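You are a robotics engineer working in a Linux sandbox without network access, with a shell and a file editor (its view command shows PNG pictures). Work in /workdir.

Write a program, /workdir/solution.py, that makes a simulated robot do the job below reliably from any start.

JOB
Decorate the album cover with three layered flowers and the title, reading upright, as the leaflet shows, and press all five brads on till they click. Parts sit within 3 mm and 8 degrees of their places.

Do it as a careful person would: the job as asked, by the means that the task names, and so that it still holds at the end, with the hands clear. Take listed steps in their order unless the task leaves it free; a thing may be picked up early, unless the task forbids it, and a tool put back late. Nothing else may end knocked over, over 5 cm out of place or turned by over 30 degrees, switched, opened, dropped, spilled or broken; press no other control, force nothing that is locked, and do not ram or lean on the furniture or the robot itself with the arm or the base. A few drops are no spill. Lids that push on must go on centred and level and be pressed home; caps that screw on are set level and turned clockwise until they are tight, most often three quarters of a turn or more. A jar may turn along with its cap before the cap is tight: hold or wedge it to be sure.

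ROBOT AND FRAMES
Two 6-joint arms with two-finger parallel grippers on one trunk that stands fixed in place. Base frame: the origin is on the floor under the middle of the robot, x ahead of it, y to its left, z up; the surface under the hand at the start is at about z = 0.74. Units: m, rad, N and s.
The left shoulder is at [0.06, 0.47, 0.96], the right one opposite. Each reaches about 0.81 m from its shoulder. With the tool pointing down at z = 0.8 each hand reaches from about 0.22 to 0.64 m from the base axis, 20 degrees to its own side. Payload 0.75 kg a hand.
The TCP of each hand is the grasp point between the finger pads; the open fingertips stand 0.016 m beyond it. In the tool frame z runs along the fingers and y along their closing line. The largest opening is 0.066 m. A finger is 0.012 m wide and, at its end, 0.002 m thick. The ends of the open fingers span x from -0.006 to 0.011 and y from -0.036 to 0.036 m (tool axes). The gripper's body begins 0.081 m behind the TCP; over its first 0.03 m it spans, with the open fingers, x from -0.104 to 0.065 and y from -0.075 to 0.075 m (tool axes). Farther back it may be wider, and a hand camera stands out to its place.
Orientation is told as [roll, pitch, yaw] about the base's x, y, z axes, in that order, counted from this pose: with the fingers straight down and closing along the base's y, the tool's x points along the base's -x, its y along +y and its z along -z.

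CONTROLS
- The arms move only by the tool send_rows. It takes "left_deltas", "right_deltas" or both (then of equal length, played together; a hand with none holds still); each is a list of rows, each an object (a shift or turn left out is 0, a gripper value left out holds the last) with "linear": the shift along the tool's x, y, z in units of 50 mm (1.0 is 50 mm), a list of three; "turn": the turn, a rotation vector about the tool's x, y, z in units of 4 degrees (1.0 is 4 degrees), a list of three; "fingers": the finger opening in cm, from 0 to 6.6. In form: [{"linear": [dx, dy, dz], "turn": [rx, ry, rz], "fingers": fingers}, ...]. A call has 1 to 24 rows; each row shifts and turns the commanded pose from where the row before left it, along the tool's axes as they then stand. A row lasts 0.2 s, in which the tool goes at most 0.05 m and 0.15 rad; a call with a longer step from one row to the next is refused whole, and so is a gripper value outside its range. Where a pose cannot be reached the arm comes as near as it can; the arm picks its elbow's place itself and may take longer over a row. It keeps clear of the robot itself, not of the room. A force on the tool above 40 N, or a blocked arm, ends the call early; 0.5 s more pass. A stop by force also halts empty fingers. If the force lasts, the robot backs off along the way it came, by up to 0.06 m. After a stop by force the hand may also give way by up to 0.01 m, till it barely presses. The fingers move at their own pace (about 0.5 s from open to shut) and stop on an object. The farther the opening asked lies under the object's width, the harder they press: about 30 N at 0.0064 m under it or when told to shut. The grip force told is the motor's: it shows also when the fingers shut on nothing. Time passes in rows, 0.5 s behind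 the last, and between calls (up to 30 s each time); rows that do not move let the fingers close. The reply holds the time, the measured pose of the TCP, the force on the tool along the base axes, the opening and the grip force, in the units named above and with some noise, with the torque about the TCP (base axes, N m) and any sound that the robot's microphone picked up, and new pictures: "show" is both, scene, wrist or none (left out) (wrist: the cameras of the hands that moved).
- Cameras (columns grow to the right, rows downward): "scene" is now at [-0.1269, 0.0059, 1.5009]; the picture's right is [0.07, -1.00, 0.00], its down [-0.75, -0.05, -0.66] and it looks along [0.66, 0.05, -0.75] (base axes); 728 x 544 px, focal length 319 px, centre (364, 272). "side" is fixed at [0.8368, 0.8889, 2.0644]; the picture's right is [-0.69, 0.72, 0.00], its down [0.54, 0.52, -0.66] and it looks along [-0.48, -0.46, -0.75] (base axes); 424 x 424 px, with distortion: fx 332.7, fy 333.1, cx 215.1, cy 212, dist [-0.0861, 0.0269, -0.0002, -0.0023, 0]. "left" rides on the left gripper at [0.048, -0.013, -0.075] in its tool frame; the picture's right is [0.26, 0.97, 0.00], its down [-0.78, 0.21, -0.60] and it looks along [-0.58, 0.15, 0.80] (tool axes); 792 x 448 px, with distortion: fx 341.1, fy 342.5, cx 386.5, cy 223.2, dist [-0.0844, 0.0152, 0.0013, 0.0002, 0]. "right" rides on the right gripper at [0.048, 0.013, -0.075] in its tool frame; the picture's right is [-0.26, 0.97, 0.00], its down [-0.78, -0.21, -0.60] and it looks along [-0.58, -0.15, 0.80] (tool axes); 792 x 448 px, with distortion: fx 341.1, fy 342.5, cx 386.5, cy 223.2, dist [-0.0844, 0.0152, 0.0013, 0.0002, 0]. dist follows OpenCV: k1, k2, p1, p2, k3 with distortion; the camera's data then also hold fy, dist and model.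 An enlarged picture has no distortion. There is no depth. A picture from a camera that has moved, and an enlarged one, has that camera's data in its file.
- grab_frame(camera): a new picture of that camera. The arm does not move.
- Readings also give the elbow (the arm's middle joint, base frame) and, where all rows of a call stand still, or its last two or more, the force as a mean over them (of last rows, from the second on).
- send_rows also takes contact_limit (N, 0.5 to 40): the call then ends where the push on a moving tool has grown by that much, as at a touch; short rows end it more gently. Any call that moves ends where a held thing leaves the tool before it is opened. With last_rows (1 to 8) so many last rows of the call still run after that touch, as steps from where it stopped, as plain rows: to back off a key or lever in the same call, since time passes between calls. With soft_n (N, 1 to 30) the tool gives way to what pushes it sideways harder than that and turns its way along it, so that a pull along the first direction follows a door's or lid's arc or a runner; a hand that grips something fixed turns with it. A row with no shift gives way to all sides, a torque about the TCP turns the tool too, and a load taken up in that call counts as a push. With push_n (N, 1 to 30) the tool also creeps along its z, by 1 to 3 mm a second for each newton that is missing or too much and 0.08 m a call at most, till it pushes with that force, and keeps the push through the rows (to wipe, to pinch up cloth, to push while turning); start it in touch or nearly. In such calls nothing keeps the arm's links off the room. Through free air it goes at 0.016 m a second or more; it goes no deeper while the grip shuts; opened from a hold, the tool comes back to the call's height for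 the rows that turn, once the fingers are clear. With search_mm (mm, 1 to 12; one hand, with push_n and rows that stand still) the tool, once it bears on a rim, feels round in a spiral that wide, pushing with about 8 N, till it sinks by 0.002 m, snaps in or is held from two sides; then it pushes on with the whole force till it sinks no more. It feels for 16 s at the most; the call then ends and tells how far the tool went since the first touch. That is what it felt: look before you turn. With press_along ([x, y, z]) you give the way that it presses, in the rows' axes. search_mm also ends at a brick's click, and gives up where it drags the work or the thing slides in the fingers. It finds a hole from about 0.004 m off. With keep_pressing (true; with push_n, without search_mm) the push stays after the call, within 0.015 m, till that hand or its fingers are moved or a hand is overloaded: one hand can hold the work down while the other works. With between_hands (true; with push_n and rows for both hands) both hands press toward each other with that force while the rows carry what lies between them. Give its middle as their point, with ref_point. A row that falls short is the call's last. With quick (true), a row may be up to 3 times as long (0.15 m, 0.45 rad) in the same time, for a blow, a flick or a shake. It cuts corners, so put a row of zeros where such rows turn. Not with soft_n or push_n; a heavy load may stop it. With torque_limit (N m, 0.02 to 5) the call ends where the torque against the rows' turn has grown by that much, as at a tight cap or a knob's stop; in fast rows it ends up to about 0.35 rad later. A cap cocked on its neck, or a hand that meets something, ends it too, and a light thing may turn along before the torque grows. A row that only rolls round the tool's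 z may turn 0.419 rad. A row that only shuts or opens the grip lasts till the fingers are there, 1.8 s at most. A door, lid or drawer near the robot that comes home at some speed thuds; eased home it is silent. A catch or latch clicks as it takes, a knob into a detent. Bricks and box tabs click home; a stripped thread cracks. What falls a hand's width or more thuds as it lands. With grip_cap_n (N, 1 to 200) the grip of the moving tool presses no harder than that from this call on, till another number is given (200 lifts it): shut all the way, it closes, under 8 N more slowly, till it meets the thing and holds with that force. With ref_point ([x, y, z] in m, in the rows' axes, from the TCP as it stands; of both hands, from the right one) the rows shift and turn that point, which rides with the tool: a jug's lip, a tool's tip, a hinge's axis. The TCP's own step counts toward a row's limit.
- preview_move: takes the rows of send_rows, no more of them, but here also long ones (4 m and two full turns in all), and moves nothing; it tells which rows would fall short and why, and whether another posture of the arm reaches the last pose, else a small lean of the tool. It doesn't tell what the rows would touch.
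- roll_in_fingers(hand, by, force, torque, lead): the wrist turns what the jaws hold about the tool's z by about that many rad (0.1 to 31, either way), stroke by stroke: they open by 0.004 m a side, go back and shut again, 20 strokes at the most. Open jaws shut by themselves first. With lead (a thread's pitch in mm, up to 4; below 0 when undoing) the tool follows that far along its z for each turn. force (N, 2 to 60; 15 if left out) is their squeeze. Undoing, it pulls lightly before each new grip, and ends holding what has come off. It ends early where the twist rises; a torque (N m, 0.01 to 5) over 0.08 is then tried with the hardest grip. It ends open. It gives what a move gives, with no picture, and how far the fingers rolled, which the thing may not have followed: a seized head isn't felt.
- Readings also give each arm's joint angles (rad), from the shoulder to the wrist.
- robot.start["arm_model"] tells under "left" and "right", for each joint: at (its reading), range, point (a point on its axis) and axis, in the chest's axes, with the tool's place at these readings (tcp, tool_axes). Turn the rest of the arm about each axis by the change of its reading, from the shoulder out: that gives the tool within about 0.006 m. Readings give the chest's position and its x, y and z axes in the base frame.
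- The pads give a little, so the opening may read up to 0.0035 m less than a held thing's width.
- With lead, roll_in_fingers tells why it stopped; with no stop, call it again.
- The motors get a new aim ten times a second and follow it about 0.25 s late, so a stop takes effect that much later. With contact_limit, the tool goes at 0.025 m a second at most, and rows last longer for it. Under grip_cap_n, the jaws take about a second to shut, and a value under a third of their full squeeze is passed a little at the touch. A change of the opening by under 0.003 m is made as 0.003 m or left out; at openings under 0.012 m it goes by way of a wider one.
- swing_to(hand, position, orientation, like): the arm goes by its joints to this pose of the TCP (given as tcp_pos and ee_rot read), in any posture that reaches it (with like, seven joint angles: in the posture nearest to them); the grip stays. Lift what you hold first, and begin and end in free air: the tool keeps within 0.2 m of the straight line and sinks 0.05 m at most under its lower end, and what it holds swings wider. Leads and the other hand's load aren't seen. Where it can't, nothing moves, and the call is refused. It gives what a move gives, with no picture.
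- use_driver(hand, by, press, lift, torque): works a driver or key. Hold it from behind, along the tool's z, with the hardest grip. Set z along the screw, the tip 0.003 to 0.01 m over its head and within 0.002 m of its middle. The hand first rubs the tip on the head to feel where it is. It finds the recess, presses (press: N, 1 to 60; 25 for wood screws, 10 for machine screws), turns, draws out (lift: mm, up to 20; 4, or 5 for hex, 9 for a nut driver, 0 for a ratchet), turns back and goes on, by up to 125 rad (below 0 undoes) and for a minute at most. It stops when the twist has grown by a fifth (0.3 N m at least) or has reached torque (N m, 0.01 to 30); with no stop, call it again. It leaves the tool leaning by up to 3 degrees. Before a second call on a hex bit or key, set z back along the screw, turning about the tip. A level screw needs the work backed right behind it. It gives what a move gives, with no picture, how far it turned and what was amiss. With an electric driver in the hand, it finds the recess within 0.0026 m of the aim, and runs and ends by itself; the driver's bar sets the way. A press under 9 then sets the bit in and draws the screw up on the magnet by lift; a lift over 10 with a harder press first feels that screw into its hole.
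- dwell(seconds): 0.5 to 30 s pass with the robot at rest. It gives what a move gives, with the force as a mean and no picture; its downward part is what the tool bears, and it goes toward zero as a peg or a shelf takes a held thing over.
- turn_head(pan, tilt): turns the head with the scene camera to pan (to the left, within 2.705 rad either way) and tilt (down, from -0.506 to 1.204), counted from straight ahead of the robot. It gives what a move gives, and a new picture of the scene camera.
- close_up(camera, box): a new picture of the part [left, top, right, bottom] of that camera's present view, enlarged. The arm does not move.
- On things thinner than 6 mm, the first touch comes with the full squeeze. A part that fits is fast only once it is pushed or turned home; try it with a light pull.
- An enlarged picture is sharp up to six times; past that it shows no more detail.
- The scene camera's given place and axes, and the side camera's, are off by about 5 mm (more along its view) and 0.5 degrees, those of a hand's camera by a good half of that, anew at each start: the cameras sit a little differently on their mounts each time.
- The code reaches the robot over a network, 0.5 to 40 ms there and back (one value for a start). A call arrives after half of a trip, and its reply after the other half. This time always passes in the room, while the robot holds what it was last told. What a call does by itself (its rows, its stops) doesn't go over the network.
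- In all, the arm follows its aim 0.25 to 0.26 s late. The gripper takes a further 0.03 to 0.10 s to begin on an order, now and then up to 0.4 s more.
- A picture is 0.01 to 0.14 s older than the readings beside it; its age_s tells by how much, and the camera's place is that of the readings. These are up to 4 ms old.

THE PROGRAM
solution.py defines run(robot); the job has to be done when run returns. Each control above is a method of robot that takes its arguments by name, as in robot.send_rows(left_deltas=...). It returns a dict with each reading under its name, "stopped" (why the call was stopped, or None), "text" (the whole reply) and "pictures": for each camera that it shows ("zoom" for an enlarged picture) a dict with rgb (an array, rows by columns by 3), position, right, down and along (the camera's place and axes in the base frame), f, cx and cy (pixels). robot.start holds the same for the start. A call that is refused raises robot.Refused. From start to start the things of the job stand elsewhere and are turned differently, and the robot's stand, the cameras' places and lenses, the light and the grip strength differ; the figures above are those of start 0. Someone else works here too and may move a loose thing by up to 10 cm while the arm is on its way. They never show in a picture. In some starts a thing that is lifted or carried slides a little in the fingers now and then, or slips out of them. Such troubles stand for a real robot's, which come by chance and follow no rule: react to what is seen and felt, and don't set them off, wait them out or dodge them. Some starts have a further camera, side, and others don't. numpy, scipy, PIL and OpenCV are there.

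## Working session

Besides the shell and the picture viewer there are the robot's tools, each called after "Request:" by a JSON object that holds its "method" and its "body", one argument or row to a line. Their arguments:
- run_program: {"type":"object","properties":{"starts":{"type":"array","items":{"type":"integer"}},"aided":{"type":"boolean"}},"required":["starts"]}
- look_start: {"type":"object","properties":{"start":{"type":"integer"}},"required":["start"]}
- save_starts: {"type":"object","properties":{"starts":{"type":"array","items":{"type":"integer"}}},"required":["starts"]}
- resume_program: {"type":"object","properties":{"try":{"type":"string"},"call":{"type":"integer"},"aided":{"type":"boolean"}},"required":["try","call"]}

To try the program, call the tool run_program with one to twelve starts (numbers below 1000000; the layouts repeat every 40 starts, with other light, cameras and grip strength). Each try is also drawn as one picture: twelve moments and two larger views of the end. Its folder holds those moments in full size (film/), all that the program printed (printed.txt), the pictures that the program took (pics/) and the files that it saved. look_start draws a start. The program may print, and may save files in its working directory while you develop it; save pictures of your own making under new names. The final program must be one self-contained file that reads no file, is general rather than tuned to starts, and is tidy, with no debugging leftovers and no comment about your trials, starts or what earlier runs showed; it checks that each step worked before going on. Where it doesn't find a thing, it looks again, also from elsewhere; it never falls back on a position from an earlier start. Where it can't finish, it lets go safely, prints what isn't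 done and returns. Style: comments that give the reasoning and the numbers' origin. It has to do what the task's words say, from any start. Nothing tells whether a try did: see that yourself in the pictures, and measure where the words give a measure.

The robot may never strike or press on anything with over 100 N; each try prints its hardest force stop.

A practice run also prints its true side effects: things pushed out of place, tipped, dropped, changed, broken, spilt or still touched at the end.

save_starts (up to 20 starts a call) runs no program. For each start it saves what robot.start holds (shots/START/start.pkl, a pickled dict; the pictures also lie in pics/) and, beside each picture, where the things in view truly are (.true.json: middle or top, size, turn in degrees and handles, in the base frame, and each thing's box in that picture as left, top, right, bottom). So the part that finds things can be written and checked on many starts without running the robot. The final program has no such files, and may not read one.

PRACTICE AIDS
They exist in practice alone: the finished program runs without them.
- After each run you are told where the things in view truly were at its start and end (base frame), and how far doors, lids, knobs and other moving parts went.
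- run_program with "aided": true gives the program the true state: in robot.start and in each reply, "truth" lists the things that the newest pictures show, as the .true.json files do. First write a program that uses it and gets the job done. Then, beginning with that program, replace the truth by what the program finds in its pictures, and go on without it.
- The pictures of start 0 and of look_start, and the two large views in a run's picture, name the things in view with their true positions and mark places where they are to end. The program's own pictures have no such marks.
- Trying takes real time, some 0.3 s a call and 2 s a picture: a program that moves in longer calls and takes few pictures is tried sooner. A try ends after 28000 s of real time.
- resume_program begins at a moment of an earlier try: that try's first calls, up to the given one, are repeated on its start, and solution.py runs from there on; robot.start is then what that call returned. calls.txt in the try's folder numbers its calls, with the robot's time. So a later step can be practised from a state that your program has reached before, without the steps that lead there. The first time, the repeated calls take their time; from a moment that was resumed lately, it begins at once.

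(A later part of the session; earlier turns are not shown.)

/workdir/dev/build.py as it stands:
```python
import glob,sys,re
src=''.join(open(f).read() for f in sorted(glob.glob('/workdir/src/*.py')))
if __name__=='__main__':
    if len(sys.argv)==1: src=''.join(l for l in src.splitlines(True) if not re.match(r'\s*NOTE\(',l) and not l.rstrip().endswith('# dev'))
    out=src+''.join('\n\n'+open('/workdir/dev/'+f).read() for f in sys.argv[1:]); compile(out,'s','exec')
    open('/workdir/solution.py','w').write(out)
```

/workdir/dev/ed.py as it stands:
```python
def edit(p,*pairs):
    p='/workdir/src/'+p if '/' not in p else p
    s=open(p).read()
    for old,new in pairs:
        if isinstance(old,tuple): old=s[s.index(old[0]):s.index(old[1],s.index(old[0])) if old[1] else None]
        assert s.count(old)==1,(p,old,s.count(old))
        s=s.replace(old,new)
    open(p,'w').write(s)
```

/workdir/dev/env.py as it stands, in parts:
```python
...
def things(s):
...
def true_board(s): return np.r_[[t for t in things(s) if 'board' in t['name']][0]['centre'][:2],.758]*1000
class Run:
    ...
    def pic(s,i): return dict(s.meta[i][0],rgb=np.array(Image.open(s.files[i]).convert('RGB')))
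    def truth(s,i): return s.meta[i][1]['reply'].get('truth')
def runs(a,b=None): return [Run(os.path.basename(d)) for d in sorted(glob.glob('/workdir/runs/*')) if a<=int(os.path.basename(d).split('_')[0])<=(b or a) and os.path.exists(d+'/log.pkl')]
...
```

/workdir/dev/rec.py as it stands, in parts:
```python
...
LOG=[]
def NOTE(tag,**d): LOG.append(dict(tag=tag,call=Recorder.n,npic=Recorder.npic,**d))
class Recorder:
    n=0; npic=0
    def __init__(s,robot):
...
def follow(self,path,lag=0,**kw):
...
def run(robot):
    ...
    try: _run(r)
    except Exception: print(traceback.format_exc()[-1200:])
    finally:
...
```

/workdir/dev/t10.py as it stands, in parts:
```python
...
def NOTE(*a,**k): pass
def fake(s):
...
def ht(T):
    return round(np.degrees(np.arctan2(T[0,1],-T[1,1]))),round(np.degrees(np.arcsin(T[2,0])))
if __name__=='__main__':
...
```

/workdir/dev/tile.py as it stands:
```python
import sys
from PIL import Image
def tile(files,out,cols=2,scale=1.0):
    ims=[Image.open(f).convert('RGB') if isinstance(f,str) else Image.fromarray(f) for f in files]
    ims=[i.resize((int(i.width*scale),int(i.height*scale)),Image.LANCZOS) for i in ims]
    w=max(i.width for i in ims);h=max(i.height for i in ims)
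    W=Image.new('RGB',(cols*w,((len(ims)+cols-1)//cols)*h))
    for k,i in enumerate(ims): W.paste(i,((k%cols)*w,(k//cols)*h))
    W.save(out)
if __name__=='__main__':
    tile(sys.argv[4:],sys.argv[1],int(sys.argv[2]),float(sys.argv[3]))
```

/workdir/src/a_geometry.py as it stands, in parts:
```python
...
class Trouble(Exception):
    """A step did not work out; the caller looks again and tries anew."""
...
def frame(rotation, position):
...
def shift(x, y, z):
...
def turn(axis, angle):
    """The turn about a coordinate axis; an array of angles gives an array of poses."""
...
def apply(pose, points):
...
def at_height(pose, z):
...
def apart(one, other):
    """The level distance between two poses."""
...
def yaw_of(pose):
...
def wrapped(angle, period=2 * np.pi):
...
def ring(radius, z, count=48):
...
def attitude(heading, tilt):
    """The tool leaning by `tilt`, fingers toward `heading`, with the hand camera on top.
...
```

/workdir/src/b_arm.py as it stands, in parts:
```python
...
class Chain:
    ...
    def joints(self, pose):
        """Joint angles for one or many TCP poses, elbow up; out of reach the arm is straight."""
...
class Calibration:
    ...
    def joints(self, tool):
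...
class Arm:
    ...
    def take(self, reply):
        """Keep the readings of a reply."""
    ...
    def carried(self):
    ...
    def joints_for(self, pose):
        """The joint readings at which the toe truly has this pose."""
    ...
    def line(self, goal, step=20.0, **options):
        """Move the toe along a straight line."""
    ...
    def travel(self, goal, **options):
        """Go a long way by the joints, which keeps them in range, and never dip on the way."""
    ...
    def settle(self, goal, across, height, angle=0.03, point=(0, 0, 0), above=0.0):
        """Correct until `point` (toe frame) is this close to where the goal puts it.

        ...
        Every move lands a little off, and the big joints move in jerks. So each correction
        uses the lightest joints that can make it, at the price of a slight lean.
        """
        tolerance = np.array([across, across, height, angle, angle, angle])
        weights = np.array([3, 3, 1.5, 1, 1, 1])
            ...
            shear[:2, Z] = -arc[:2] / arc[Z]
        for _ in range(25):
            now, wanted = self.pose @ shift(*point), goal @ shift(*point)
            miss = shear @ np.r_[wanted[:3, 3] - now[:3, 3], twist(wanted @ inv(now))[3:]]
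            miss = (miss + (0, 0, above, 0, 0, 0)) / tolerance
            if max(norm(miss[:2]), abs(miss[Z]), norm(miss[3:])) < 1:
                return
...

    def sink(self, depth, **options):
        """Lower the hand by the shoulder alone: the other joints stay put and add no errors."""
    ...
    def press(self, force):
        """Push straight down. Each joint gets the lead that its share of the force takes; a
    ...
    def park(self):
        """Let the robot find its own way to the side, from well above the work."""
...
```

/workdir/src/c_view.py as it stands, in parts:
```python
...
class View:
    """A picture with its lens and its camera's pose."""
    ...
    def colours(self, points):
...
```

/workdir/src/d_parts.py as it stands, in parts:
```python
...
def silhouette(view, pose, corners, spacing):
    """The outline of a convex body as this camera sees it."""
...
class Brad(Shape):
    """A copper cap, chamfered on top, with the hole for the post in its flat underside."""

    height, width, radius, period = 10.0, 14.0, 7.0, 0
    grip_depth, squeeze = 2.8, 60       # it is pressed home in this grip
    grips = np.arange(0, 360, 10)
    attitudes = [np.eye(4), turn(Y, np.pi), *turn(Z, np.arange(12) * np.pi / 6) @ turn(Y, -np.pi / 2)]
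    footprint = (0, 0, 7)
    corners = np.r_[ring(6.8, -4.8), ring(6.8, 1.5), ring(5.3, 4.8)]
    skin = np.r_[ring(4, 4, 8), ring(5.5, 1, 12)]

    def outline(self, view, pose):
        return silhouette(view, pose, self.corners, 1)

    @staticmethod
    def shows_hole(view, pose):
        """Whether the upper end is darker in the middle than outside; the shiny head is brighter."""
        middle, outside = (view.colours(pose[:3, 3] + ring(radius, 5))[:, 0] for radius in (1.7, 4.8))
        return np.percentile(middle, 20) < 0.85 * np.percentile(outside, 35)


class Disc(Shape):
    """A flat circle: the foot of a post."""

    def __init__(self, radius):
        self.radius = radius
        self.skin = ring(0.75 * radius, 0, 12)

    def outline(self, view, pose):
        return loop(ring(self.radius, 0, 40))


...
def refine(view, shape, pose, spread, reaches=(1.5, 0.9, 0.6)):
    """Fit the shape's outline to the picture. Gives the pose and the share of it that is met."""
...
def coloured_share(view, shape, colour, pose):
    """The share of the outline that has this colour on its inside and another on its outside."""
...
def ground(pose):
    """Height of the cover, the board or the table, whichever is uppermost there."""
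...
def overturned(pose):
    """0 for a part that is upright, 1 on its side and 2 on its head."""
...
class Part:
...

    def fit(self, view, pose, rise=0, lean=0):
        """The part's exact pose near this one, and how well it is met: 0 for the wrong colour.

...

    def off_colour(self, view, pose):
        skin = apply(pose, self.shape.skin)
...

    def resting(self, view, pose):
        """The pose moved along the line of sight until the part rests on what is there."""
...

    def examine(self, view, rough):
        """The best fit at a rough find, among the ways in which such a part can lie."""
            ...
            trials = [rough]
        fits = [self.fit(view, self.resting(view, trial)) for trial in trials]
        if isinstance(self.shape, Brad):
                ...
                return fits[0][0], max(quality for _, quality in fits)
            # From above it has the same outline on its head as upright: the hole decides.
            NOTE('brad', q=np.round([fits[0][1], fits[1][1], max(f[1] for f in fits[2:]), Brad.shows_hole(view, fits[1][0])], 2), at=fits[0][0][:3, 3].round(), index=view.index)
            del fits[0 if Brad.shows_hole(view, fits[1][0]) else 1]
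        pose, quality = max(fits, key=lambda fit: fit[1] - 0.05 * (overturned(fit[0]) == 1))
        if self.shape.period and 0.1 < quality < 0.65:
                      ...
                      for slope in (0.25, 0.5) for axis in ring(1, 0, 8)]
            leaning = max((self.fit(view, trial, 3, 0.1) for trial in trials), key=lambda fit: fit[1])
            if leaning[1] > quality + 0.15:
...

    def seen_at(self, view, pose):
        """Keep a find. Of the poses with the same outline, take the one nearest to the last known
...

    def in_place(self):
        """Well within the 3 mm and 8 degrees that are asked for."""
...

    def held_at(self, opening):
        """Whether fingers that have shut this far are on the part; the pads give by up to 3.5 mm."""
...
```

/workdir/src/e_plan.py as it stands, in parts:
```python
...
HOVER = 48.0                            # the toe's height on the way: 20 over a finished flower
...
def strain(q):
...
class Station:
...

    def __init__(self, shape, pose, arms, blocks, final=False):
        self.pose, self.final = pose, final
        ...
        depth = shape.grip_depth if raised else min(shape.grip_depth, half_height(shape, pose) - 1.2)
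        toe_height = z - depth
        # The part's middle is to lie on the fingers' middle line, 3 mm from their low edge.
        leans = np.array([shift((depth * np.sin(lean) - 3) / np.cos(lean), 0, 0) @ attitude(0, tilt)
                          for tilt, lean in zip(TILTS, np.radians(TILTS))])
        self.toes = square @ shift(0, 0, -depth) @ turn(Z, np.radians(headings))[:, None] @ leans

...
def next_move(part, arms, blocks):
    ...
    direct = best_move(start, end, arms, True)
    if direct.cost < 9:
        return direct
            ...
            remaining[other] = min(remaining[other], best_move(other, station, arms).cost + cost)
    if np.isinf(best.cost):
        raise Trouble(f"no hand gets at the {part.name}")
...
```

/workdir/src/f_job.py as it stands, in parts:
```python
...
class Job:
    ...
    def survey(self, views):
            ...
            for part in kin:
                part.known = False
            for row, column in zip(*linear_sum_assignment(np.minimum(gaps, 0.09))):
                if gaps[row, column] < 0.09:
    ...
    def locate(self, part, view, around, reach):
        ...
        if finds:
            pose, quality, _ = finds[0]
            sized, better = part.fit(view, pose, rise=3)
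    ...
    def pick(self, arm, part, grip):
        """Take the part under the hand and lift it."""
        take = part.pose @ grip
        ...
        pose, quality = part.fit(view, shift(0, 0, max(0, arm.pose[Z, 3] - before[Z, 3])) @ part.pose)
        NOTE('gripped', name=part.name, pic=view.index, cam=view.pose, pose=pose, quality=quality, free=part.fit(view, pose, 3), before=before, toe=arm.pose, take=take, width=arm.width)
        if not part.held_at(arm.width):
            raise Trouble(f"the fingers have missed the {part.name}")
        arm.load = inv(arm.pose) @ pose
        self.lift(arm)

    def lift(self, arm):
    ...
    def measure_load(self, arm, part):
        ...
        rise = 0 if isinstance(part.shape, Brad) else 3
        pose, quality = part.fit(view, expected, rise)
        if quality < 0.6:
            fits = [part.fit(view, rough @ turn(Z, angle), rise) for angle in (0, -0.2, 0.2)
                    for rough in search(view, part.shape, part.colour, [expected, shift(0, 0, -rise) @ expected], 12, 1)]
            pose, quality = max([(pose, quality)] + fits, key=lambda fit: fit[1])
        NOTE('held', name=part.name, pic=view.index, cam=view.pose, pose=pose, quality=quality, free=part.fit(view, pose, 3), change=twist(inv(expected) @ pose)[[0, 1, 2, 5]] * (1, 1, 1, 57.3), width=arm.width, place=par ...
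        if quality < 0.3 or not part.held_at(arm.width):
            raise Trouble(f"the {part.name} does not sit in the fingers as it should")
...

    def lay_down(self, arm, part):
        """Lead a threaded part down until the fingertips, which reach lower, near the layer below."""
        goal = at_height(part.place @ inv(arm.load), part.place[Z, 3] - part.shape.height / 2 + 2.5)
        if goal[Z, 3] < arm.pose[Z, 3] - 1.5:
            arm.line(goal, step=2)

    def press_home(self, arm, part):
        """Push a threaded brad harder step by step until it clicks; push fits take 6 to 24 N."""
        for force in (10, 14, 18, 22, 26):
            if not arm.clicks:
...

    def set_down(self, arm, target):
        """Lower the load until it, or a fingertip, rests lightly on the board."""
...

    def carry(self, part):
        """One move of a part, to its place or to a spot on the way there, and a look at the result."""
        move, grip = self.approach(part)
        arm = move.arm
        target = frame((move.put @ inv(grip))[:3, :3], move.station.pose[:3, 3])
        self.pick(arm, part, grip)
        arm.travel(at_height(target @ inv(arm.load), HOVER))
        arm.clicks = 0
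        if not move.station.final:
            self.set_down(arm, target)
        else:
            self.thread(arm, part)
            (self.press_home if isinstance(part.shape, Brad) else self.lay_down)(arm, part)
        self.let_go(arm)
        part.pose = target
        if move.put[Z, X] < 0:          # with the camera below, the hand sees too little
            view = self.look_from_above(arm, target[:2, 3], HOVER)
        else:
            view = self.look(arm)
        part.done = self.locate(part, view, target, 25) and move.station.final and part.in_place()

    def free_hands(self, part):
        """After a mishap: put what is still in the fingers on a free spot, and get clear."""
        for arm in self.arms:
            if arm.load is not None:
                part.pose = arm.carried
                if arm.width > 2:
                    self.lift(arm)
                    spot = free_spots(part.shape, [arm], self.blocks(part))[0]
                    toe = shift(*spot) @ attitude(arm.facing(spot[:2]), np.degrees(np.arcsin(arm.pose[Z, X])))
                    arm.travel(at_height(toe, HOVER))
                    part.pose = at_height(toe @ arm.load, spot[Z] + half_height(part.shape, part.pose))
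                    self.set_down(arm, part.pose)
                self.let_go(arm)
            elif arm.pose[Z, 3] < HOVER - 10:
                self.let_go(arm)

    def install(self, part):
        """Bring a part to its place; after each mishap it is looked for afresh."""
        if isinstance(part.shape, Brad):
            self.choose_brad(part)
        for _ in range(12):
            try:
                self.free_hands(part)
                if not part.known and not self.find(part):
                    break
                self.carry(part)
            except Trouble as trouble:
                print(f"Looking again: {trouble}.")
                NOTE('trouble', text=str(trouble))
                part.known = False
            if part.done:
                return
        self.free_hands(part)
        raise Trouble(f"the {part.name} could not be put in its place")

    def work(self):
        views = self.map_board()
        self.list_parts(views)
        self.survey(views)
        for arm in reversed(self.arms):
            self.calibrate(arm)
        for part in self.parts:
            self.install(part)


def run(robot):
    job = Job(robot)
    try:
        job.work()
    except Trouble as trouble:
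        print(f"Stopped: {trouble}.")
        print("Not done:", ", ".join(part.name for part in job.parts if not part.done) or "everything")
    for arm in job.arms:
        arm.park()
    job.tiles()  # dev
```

View /workdir/view/a.png

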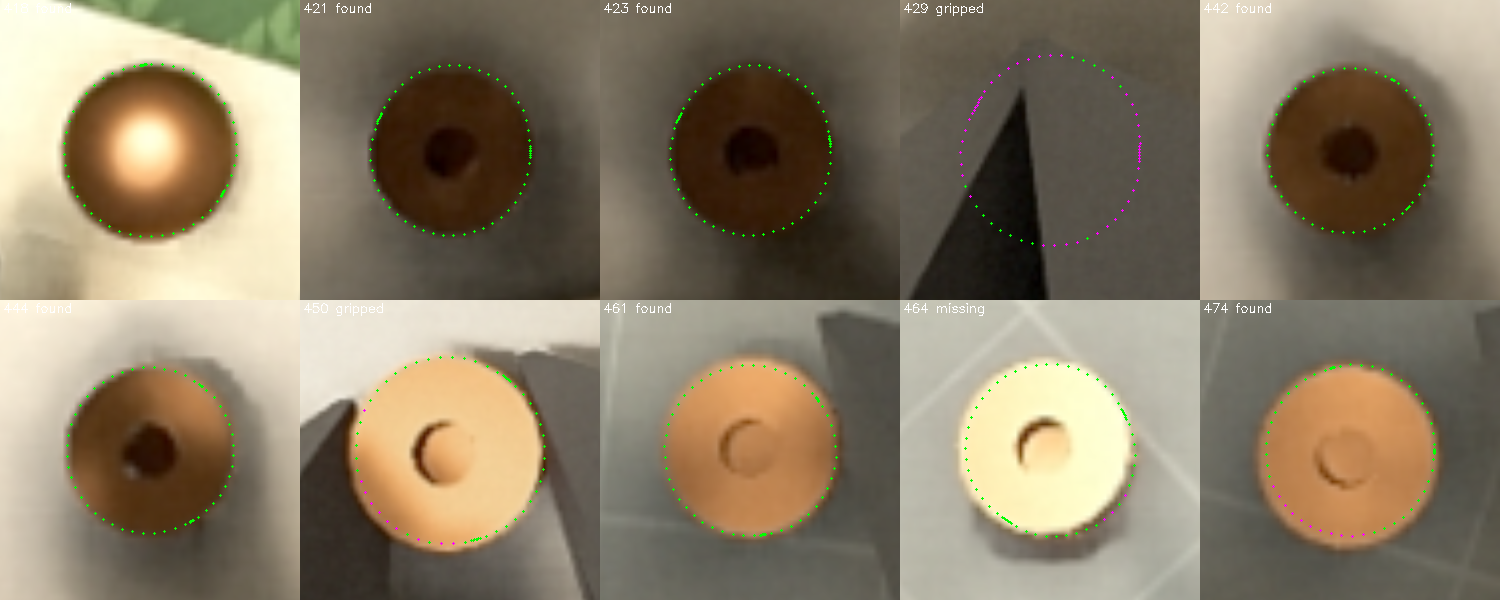

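```bash
cd /workdir; cat > /tmp/a.py <<'E'
import sys; sys.path.insert(0,'/workdir/dev')
from env import *
res={}
for r in runs(13,14):
    for d in r.log:
        if d['tag'] in('found','missing','gripped') and 'brad' in d['name']:
            e=min([e for e in r.truth(d['pic']) if 'brad' in e['name']],key=lambda e:norm(np.array(e['centre'])*1000-true_board(r.start)-d['pose'][:3,3]),default=None)
            if e is None or norm(np.array(e['centre'])*1000-true_board(r.start)-d['pose'][:3,3])>3 or 30<e['tilt']<150: continue
            v=View(r.pic(d['pic']),d['cam']); c=d['pose'][:3,3]
            L=[np.median(v.colours(c+ring(k,5))[:,1]) for k in (1,3.2,5.6)]
            res.setdefault(e['tilt']>90,[]).append((L[0]/L[2],L[1]/L[2]))
for k,v in res.items(): print(k,len(v),np.percentile(v,[0,2,10,50,90,100],axis=0).T)
E
python /tmp/a.py; python dev/t10.py 10 21 28 33 35 38 | grep -e start -e '-1[13]\.\]' | cut -c1-220
```

```text
False 131 [[ 0.71  1.13  2.41  4.75  7.89 10.75]
 [ 0.75  1.06  1.38  2.33  3.62  4.54]]
True 24 [[0.15 0.17 0.19 0.87 1.03 1.05]
 [0.66 0.67 0.71 1.01 1.07 1.09]]
start 10 [415. -70.]
  brad 3                [178. -56. -13.] | 18.1 r (0, 20)>(20, 20) 0.7s
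start 21 [465. -20.]
  brad 1                [ 182. -275.  -13.] | 20.1 r (0, 15)>(-20, 15) 1.9s[  20. -300.] | 14.5 r (130, 40)>(120, -48) 1.8s[  20. -300.] | 9.4 r (120, 40)>(-170, -48) 1.8s[-120.   70.] | 4.0 l (30, 30)>(-30, 30) 0.2s
  brad 4                [180. -72. -13.] no hand gets at the brad 4
start 28 [465.  30.]
start 33 [415. -20.]
  brad 2                [ 173. -129.  -13.] | 25.2 r (0, 8)>(20, 8) 0.6s
start 35 [465. -20.]
  brad 4                [ 181. -101.  -13.] no hand gets at the brad 4
start 38 [465. -20.]
  brad 3                [182. -72. -13.] no hand gets at the brad 3
```

```bash
cd /workdir; python - <<'E'
import pickle
st=pickle.load(open('shots/22/start.pkl','rb'))
for j in st['arm_model']['right']['joints'] if 'joints' in st['arm_model']['right'] else []: print(j['range'],end=' ')
E
cat > /tmp/e.py <<'E'
import sys; sys.path.insert(0,'/workdir/dev')
from ed import edit
edit('d_parts.py',
(("    grip_depth, squeeze = 2.8, 60","    grips = np.arange(0, 360, 10)"),"    grip_depth, squeeze = 2.8, 25\n"),
(("    corners = np.r_[ring(6.8, -4.8)","class Disc"),'''    skin = np.r_[ring(4, 4, 8), ring(5.5, 1, 12)]

    def __init__(self, radius=6.9):
        self.corners = np.r_[ring(radius, -4.8), ring(radius, 1.5), ring(radius - 1.5, 4.8)]

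    def forms(self):
        """Its blurred edge makes it look smaller on a light ground and larger on a dark one."""
        return [Brad(6.75), Brad(7.05)]

    def outline(self, view, pose):
        return silhouette(view, pose, self.corners, 1)

    @staticmethod
    def shows_head(view, pose):
        """Whether its upper end is the head, which gleams in the middle; the underside is even."""
        middle, rim = (np.median(view.colours(pose[:3, 3] + ring(radius, 5))[:, 1]) for radius in (1, 5.6))
        return middle > 1.3 * rim


'''),
(("    def fit(self, view","    def off_colour"),'''    def fit(self, view, pose, expected=True, rise=0, lean=0):
        """The part's exact pose near this one, and how well it is met.

        Where it is `expected` the outline tells; elsewhere the colour has to suit as well. With
        `rise` its height is fitted too, by its size, and with `lean` its slope.
        """
        spread = [2, 2, rise, lean, lean, 0.1 if self.shape.period or overturned(pose) == 1 else 0]
        pose, quality, form = max(((*refine(view, form, pose, spread), form) for form in self.shape.forms()),
                                  key=lambda fit: fit[1])
        if not expected:
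            quality *= (self.off_colour(view, pose) < 0.1) * coloured_share(view, form, self.colour, pose)
        return pose, quality

'''),
("def examine(self, view, rough):","def examine(self, view, rough, expected=False):"),
("fits = [self.fit(view, self.resting(view, trial)) for","fits = [self.fit(view, self.resting(view, trial), expected) for"),
(("            # From above it has","        pose, quality = max(fits"),'''            NOTE('brad', q=np.round([fits[0][1], fits[1][1], max(f[1] for f in fits[2:]), Brad.shows_head(view, fits[1][0])], 2), at=fits[0][0][:3, 3].round(), index=view.index)
            del fits[1 if Brad.shows_head(view, fits[1][0]) else 0]     # from above, both are round
'''),
("max((self.fit(view, trial, 3, 0.1) for trial in trials), key","max((self.fit(view, trial, False, 3, 0.1) for trial in trials), key"),
(("    def in_place","    def held_at"),'''    def on_post(self):
        return (self.known and self.pose[Z, Z] > np.cos(np.radians(6))
                and apart(self.pose, self.place) < 2.2 and abs(self.pose[Z, 3] - self.place[Z, 3]) < 2)

    def in_place(self):
        """Well within the 3 mm and 8 degrees that are asked for."""
        return self.on_post() and abs(wrapped(yaw_of(self.pose) - yaw_of(self.goal(self.pose)))) < np.radians(5)

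'''),
)
edit('e_plan.py',
("def __init__(self, shape, pose, arms, blocks, final=False):","def __init__(self, shape, pose, arms, blocks, final=False, bank=0):"),
("turn(Z, np.radians(headings))[:, None] @ leans","turn(Z, np.radians(headings))[:, None] @ turn(X, np.radians(bank)) @ leans"),
("        toe_height = z - depth\n","        depth -= abs(bank) / 15         # one finger of a banked hand is lower\n        toe_height = z - depth\n"),
(("    if direct.cost < 9:","    if np.isinf(best.cost)"),'''    best, remaining, starts = direct, {}, [start]
    if direct.cost > 9 and not part.on_post():
        remaining = {station: best_move(station, end, arms).cost for station in relay_stations(part, arms, blocks)}
    if remaining and start.round and ground(part.pose) < 0:
        # Behind the board's edge the fingers have to come down steeply. Leaning the hand sideways
        # makes up the reach; the brad is then held askew, so it is set down and taken anew.
        starts += [Station(part.shape, part.pose, arms, blocks, bank=bank) for bank in (-20, -10, 10, 20)]
    while remaining and min(remaining.values()) + 3 < best.cost:          # Dijkstra, from the goal back
        station = min(remaining, key=remaining.get)
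        cost = remaining.pop(station)
        for start in starts:
            move = best_move(start, station, arms, True)
            best = min(best, move._replace(cost=move.cost + cost), key=lambda move: move.cost)
        for other in remaining:
            remaining[other] = min(remaining[other], best_move(other, station, arms).cost + cost)
'''),
)
edit('f_job.py',
(("        part.known = False\n        if finds:","            pose, quality, _ = finds[0]"),'''        if not finds and around is part.pose:       # glare, or a ground of like colour, may hide its own
            pose, quality = part.examine(view, around, expected=True)
            finds = [(pose, quality, view)] * int(quality > 0.55)
        part.known = False
        if finds:
'''),
(("            pose, quality, _ = finds[0]","            hangs ="),'''            pose, quality = part.fit(view, finds[0][0])
            sized, better = part.fit(view, pose, rise=3)
'''),
("free=part.fit(view, pose, 3), before","free=part.fit(view, pose, rise=3), before"),
("free=part.fit(view, pose, 3), change","free=part.fit(view, pose, rise=3), change"),
("part.fit(view, expected, rise)","part.fit(view, expected, rise=rise)"),
("rough @ turn(Z, angle), rise) for","rough @ turn(Z, angle), rise=rise) for"),
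("if quality < 0.3 or not part.held_at","if quality < 0.4 or not part.held_at"),
('''        """Take the part under the hand and lift it."""''','''        """Take hold of the part under the hand."""'''),
("""        arm.load = inv(arm.pose) @ pose
        self.lift(arm)
""","""        arm.load = inv(arm.pose) @ pose
"""),
(("    def lay_down(","    def set_down"),'''    def lay_down(self, arm, part):
        """Lead a threaded part down until the fingertips, which reach lower, near the layer below."""
        goal = at_height(part.goal(arm.carried) @ inv(arm.load), part.place[Z, 3] - part.shape.height / 2 + 2.5)
        if goal[Z, 3] < arm.pose[Z, 3] - 1.5:
            arm.line(goal, step=2)
        elif isinstance(part.shape, Brad):
            arm.follow([arm.q])         # ease off, or the opening fingers would drop onto the flower

'''),
(("    def carry(","    def free_hands"),'''    def carry(self, part):
        """One move of a part, to its place or to a spot on the way there, and a look at the result."""
        move, grip = self.approach(part)
        arm = move.arm
        target = frame((move.put @ inv(grip))[:3, :3], move.station.pose[:3, 3])
        self.pick(arm, part, grip)
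        if part.on_post():              # it only has to be turned
            goal = at_height(part.place, arm.carried[Z, 3]) @ inv(arm.load)
            arm.settle(goal, across=1.5, height=2, angle=0.03, point=arm.load[:3, 3])
        else:
            self.lift(arm)
            arm.travel(at_height(target @ inv(arm.load), HOVER))
            if move.station.final:
                self.thread(arm, part)
                self.lay_down(arm, part)
            else:
                self.set_down(arm, target)
        self.let_go(arm)
        part.pose = move.station.pose
        if move.put[Z, X] < 0:          # with the camera below, the hand sees too little
            view = self.look_from_above(arm, target[:2, 3], HOVER)
        else:
            view = self.look(arm)
        self.locate(part, view, part.pose, 25)

    def press_home(self, part):
        """Push on the head of a brad with the shut fingertips, harder and harder, till it clicks.

        In a grip it would slide between the fingers first. Push fits take 6 to 24 N.
        """
        move, _ = self.approach(part)
        if not part.on_post():
            return
        arm = move.arm
        head = frame(move.take[:3, :3], apply(part.pose, (0, 0, Brad.height / 2)))
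        arm.line(shift(0, 0, 9) @ head, step=6, fingers=0)
        arm.settle(head, across=0.9, height=2.2, angle=0.05, above=5)
        arm.sink(arm.pose[Z, 3] - head[Z, 3] + 2)
        for force in (10, 14, 18, 22, 26):
            if not self.clicked():
                arm.press(force)
                NOTE('press', force=force, clicks=arm.clicks, read=arm.reply[arm.hand + '_force'], pose=arm.pose, place=part.place)
            if apart(arm.pose, head) > 4.5:
                break                   # about to slip off
        self.lift(arm)
        if not self.clicked():
            raise Trouble(f"the {part.name} does not click")

    def clicked(self):
        """Whether a brad has clicked since the last one that was finished."""
        return any(arm.clicks for arm in self.arms)

'''),
(("    def install(",None),'''    def install(self, part):
        """Bring a part to its place; after each mishap it is looked for afresh."""
        fastens = isinstance(part.shape, Brad)
        if fastens:
            self.choose_brad(part)
        for arm in self.arms:
            arm.clicks = 0
        for _ in range(14):
            try:
                self.free_hands(part)
                if not part.known and not self.find(part):
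                    break
                if fastens and part.on_post():
                    self.press_home(part)
                elif not part.in_place():
                    self.carry(part)
            except Trouble as trouble:
                print(f"Looking again: {trouble}.")
                NOTE('trouble', text=str(trouble))
                part.known = False
            part.done = self.clicked() if fastens else part.in_place()
            if part.done:
                break
        self.free_hands(part)
        if not part.done:
            raise Trouble(f"the {part.name} could not be put in its place")
        part.pose, part.known = part.place, True

    def inspect(self):
        """A jolt of the cover can turn a rosette, even under its brad. Gives those that are askew."""
        for post in self.posts[:len(FLOWERS)]:
            spot = post.pose[:2, 3]
            arm = min(self.arms, key=lambda arm: apart(arm.pose, post.pose))
            view = self.look_from_above(arm, spot, HOVER)
            for part in self.parts:
                if isinstance(part.shape, Rosette) and apart(part.place, post.pose) < 1:
                    pose, quality = part.examine(view, part.place, expected=True)
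                    NOTE('inspected', name=part.name, pic=view.index, cam=view.pose, pose=pose, quality=quality)
                    if quality > 0.4:
                        part.seen_at(view, part.place @ turn(Z, yaw_of(pose)))
                        part.done = part.in_place()
        return [part for part in self.parts if not part.done]

    def work(self):
        views = self.map_board()
        self.list_parts(views)
        self.survey(views)
        for arm in reversed(self.arms):
            self.calibrate(arm)
        unfinished = self.parts
        for _ in range(4):
            for part in unfinished:
                self.install(part)
            unfinished = self.inspect()
            if not unfinished:
                return
        raise Trouble("a rosette does not stay straight")


def run(robot):
    job = Job(robot)
    try:
        job.work()
    except Trouble as trouble:
        print(f"Stopped: {trouble}.")
        print("Not done:", ", ".join(part.name for part in job.parts if not part.done) or "everything")
    for arm in job.arms:
        arm.park()
    job.tiles()  # dev
'''),
)
edit('dev/rec.py',("def NOTE(tag,**d): LOG.append(dict(tag=tag,call=Recorder.n,npic=Recorder.npic,**d))","""def NOTE(tag,**d):
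    LOG.append(dict(tag=tag,call=Recorder.n,npic=Recorder.npic,**d))
    if tag=='trouble' and sum(e['tag']=='trouble' and 'no longer' not in e['text'] for e in LOG)>=4 or Recorder.n>850 and tag=='move': raise RuntimeError('dev limit')"""),("[-1200:]","[-500:]"))
E
python /tmp/e.py; python dev/build.py rec.py;  sed -i 's/return round(np.degrees(np.arctan2(T\[0,1\],-T\[1,1\]))),round(np.degrees(np.arcsin(T\[2,0\])))$/&,round(np.degrees(np.arcsin(T[2,1])))/' dev/t10.py; python dev/t10.py 10 21 33 35 38 0 11 25 | grep -e start -e '-1[13]\.\]' | cut -c1-220
```

```text
start 10 [415. -70.]
  brad 3                [178. -56. -13.] | 16.6 r (10, 15, -10)>(50, 15, 0) 1.0s[-120.   70.] | 3.4 l (-100, 25, 0)>(-100, 25, 0) 0.2s
start 21 [465. -20.]
  brad 1                [ 182. -275.  -13.] | 20.1 r (0, 15, 0)>(-20, 15, 0) 1.7s[  20. -300.] | 14.5 r (130, 40, 0)>(120, -48, 0) 1.8s[  20. -300.] | 9.4 r (120, 40, 0)>(-170, -48, 0) 1.8s[-120.   70.] | 4.0 l (30, 30, 
  brad 4                [180. -72. -13.] no hand gets at the brad 4
start 33 [415. -20.]
  brad 2                [ 173. -129.  -13.] | 25.2 r (0, 8, 0)>(20, 8, 0) 1.1s
start 35 [465. -20.]
  brad 4                [ 181. -101.  -13.] | 22.8 r (10, 25, -10)>(50, 25, 0) 1.1s[-120.   70.] | 3.2 r (50, 25, 0)>(30, 25, 0) 0.3s
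start 38 [465. -20.]
  brad 3                [182. -72. -13.] no hand gets at the brad 3
start 0 [465.  30.]
  brad 4                [ 184. -215.  -13.] | 24.9 r (20, 23, -20)>(100, 25, 0) 2.4s[-120.  -70.] | 14.1 r (-30, 40, 0)>(-60, -48, 0) 1.9s[-110. -160.] | 8.8 r (-60, 40, 0)>(-50, -48, 0) 1.7s[-120.  -70.] | 3.4 l (-40, 2
start 11 [415.  30.]
  brad 1                [ 200. -147.  -11.] | 15.3 r (0, 30, 0)>(-30, 30, 0) 1.4s[ -60. -160.] | 8.7 r (-30, 40, 0)>(-90, -48, 0) 1.3s[ 40. -30.] | 3.3 l (-80, 25, 0)>(-70, 25, 0) 0.2s
start 25 [415. -20.]
  brad 4                [ 182. -176.  -13.] | 20.1 r (0, 15, 0)>(0, 15, 0) 2.0s[ -20. -150.] | 14.6 r (-30, 40, 0)>(-30, -48, 0) 2.1s[ -20. -150.] | 9.0 r (-30, 40, 0)>(-40, -48, 0) 1.7s[ -20. -150.] | 3.7 r (-10, 25, 0)
```

```bash
cd /workdir; cat > /tmp/a.py <<'E'
import sys; sys.path.insert(0,'/workdir/dev')
from t10 import *
for s in (21,38,35):
    J=fake(s); p=[p for p in J.parts if p.known and p.pose[2,3]<0 and p.pose[2,2]>0][0]; B=J.blocks(p); arm=J.arms[1]
    for bank in (-30,-20,-10,0,10,20,30):
        S=Station(p.shape,p.pose,J.arms,B,bank=bank)
        f,b=(pts@np.swapaxes(S.toes[...,:3,:3],-1,-2)+S.toes[...,None,:3,3] for pts in hand_points(21))
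        cf,cb=clearance(f,B),clearance(b,B); st=np.maximum(strain(S.joints[arm]),strain(arm.joints_for(shift(0,0,60)@S.toes)))
        cf[~np.isfinite(st)]=-99; i=np.unravel_index(cf.argmax(),cf.shape)
        print(s,bank,ht(S.toes[i]),'fing',cf[i].round(1),'block',int(np.argmin([clearance(f[i],[k]) for k in B])),'body',cb[i].round(1),'strain',st[i].round(1),S.joints[arm][i],S.costs[arm][i].round(1))
st=pickle.load(open('shots/22/start.pkl','rb')); m=st['arm_model']['right']; print([j['range'] for j in m['joints']] if 'joints' in m else {k:(v['range'] if isinstance(v,dict) else type(v)) for k,v in m.items()})
for s in (21,38,35,11,0,25,10,33,28,22): print(s,[(np.array(t['centre'])*1000-true_board(s),t['size'],t['yaw']) for t in things(s) if 'leaflet' in t['name']])
E
python /tmp/a.py
```

```text
21 -30 (110, 21, 30) fing -7.8 block 1 body 15.7 strain 8.0 [0.46 1.2  0.71 0.57 0.75 1.23] inf
21 -20 (90, 28, 20) fing -7.4 block 1 body 8.3 strain 8.0 [0.48 1.2  0.69 0.46 0.76 1.7 ] inf
21 -10 (50, 29, 10) fing -7.2 block 1 body 13.2 strain 6.0 [0.57 1.16 0.73 0.01 0.69 2.79] inf
21 0 (10, 35, 0) fing -4.8 block 1 body 2.2 strain 7.3 [ 0.66  1.19  0.71 -0.41  0.73 -2.42] inf
21 10 (20, 29, -10) fing -1.7 block 1 body 13.2 strain 7.8 [ 0.56  1.17  0.73  0.07  0.7  -2.92] inf
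21 20 (10, 23, -20) fing -2.1 block 1 body 19.4 strain 7.1 [ 0.53  1.18  0.7   0.21  0.74 -2.83] inf
21 30 (40, 36, -30) fing -2.0 block 1 body -24.6 strain 7.2 [0.4  1.18 0.87 1.05 0.68 2.34] inf
38 -30 (110, 17, 30) fing -6.7 block 1 body 20.2 strain 7.3 [0.49 1.19 0.71 0.43 0.73 1.37] inf
38 -20 (-150, -44, 20) fing -7.5 block 0 body -8.5 strain 6.0 [ 0.5   1.09  1.08  1.16  0.27 -0.9 ] inf
38 -10 (20, 39, 10) fing -7.1 block 1 body -10.7 strain 5.3 [ 0.68  1.15  0.85 -0.63  0.6  -2.45] inf
38 0 (10, 35, 0) fing -2.8 block 1 body 2.2 strain 7.9 [ 0.65  1.2   0.69 -0.4   0.74 -2.43] inf
38 10 (10, 29, -10) fing -1.2 block 1 body 12.3 strain 6.9 [ 0.59  1.18  0.7  -0.1   0.72 -2.62] inf
38 20 (30, 33, -20) fing -1.3 block 1 body -3.0 strain 5.3 [0.48 1.14 0.84 0.56 0.61 2.83] inf
38 30 (30, 30, -30) fing -1.8 block 0 body -7.7 strain 7.1 [0.43 1.18 0.81 0.82 0.69 2.69] inf
35 -30 (120, 17, 30) fing -6.0 block 1 body 20.2 strain 7.2 [0.41 1.18 0.72 0.56 0.84 1.07] inf
35 -20 (90, 23, 20) fing -6.7 block 1 body 19.4 strain 4.9 [0.46 1.14 0.79 0.36 0.75 1.75] inf
35 -10 (10, 34, 10) fing -5.3 block 1 body -1.7 strain 6.6 [ 0.66  1.17  0.75 -0.58  0.81 -2.39] inf
35 0 (0, 35, 0) fing -1.9 block 1 body 2.2 strain 5.7 [ 0.65  1.16  0.78 -0.52  0.77 -2.2 ] inf
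35 10 (10, 25, -10) fing -0.5 block 1 body 24.8 strain 5.5 [ 0.54  1.15  0.73 -0.    0.79 -2.74] 15.9
35 20 (10, 19, -20) fing -0.5 block 0 body 30.2 strain 8.9 [ 0.47  1.19  0.66  0.28  0.87 -2.92] 18.7
35 30 (30, 26, -30) fing -1.8 block 0 body 2.8 strain 7.2 [0.38 1.18 0.77 0.75 0.82 2.72] 20.0
{'at': <class 'list'>, 'range': <class 'list'>, 'point': <class 'list'>, 'axis': <class 'list'>, 'slides': <class 'list'>, 'tcp': <class 'list'>, 'tool_axes': <class 'list'>}
21 []
38 []
35 []
11 []
0 []
25 []
10 []
33 []
28 []
22 []
```

```bash
cd /workdir; cat > /tmp/e.py <<'E'
import sys; sys.path.insert(0,'/workdir/dev')
from ed import edit
edit('e_plan.py',
(("        # The part's middle is to lie","                          for tilt, lean"),'''        # The part's middle is to lie this far inside the fingers' low edge.
        inset = 1.2 if bank else 3
        leans = np.array([shift((depth * np.sin(lean) - inset) / np.cos(lean), 0, 0) @ attitude(0, tilt)
'''))
edit('b_arm.py',
("        for _ in range(25):\n","        for tries in range(20):\n"),
("norm(miss[3:])) < 1:","norm(miss[3:])) < max(1, tries / 7):"),
("at the price of a slight lean.\n","at the price of a slight lean.\n        If it takes many, the hand is touching something or nearly stretched, and less has to do.\n"))
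E
python /tmp/e.py; python dev/build.py rec.py; python dev/t10.py 21 33 35 38 | grep -e start -e '-1[13]\.\]' | cut -c1-220; python -c "
import pickle
print(pickle.load(open('shots/22/start.pkl','rb'))['arm_model']['right']['range'])"
```

```text
start 21 [465. -20.]
  brad 1                [ 182. -275.  -13.] | 20.1 r (0, 15, 0)>(-20, 15, 0) 1.8s[  20. -300.] | 14.5 r (130, 40, 0)>(120, -48, 0) 1.7s[  20. -300.] | 9.4 r (120, 40, 0)>(-170, -48, 0) 1.6s[-120.   70.] | 4.0 l (30, 30, 
  brad 4                [180. -72. -13.] no hand gets at the brad 4
start 33 [415. -20.]
  brad 2                [ 173. -129.  -13.] | 25.2 r (0, 8, 0)>(20, 8, 0) 1.2s
start 35 [465. -20.]
  brad 4                [ 181. -101.  -13.] | 20.8 r (10, 25, -10)>(50, 25, 0) 1.3s[-120.   70.] | 3.2 r (50, 25, 0)>(30, 25, 0) 0.3s
start 38 [465. -20.]
  brad 3                [182. -72. -13.] | 23.6 r (10, 29, -10)>(30, 30, 0) 1.2s[-120.   70.] | 3.2 r (30, 30, 0)>(30, 30, 0) 0.2s
[[-3.05433, 3.05433], [-1.81514, 1.22173], [0.0, 0.0], [0.03491, 3.10669], [-3.05433, 3.05433], [-1.8326, 2.19911], [-3.05433, 3.05433]]
```

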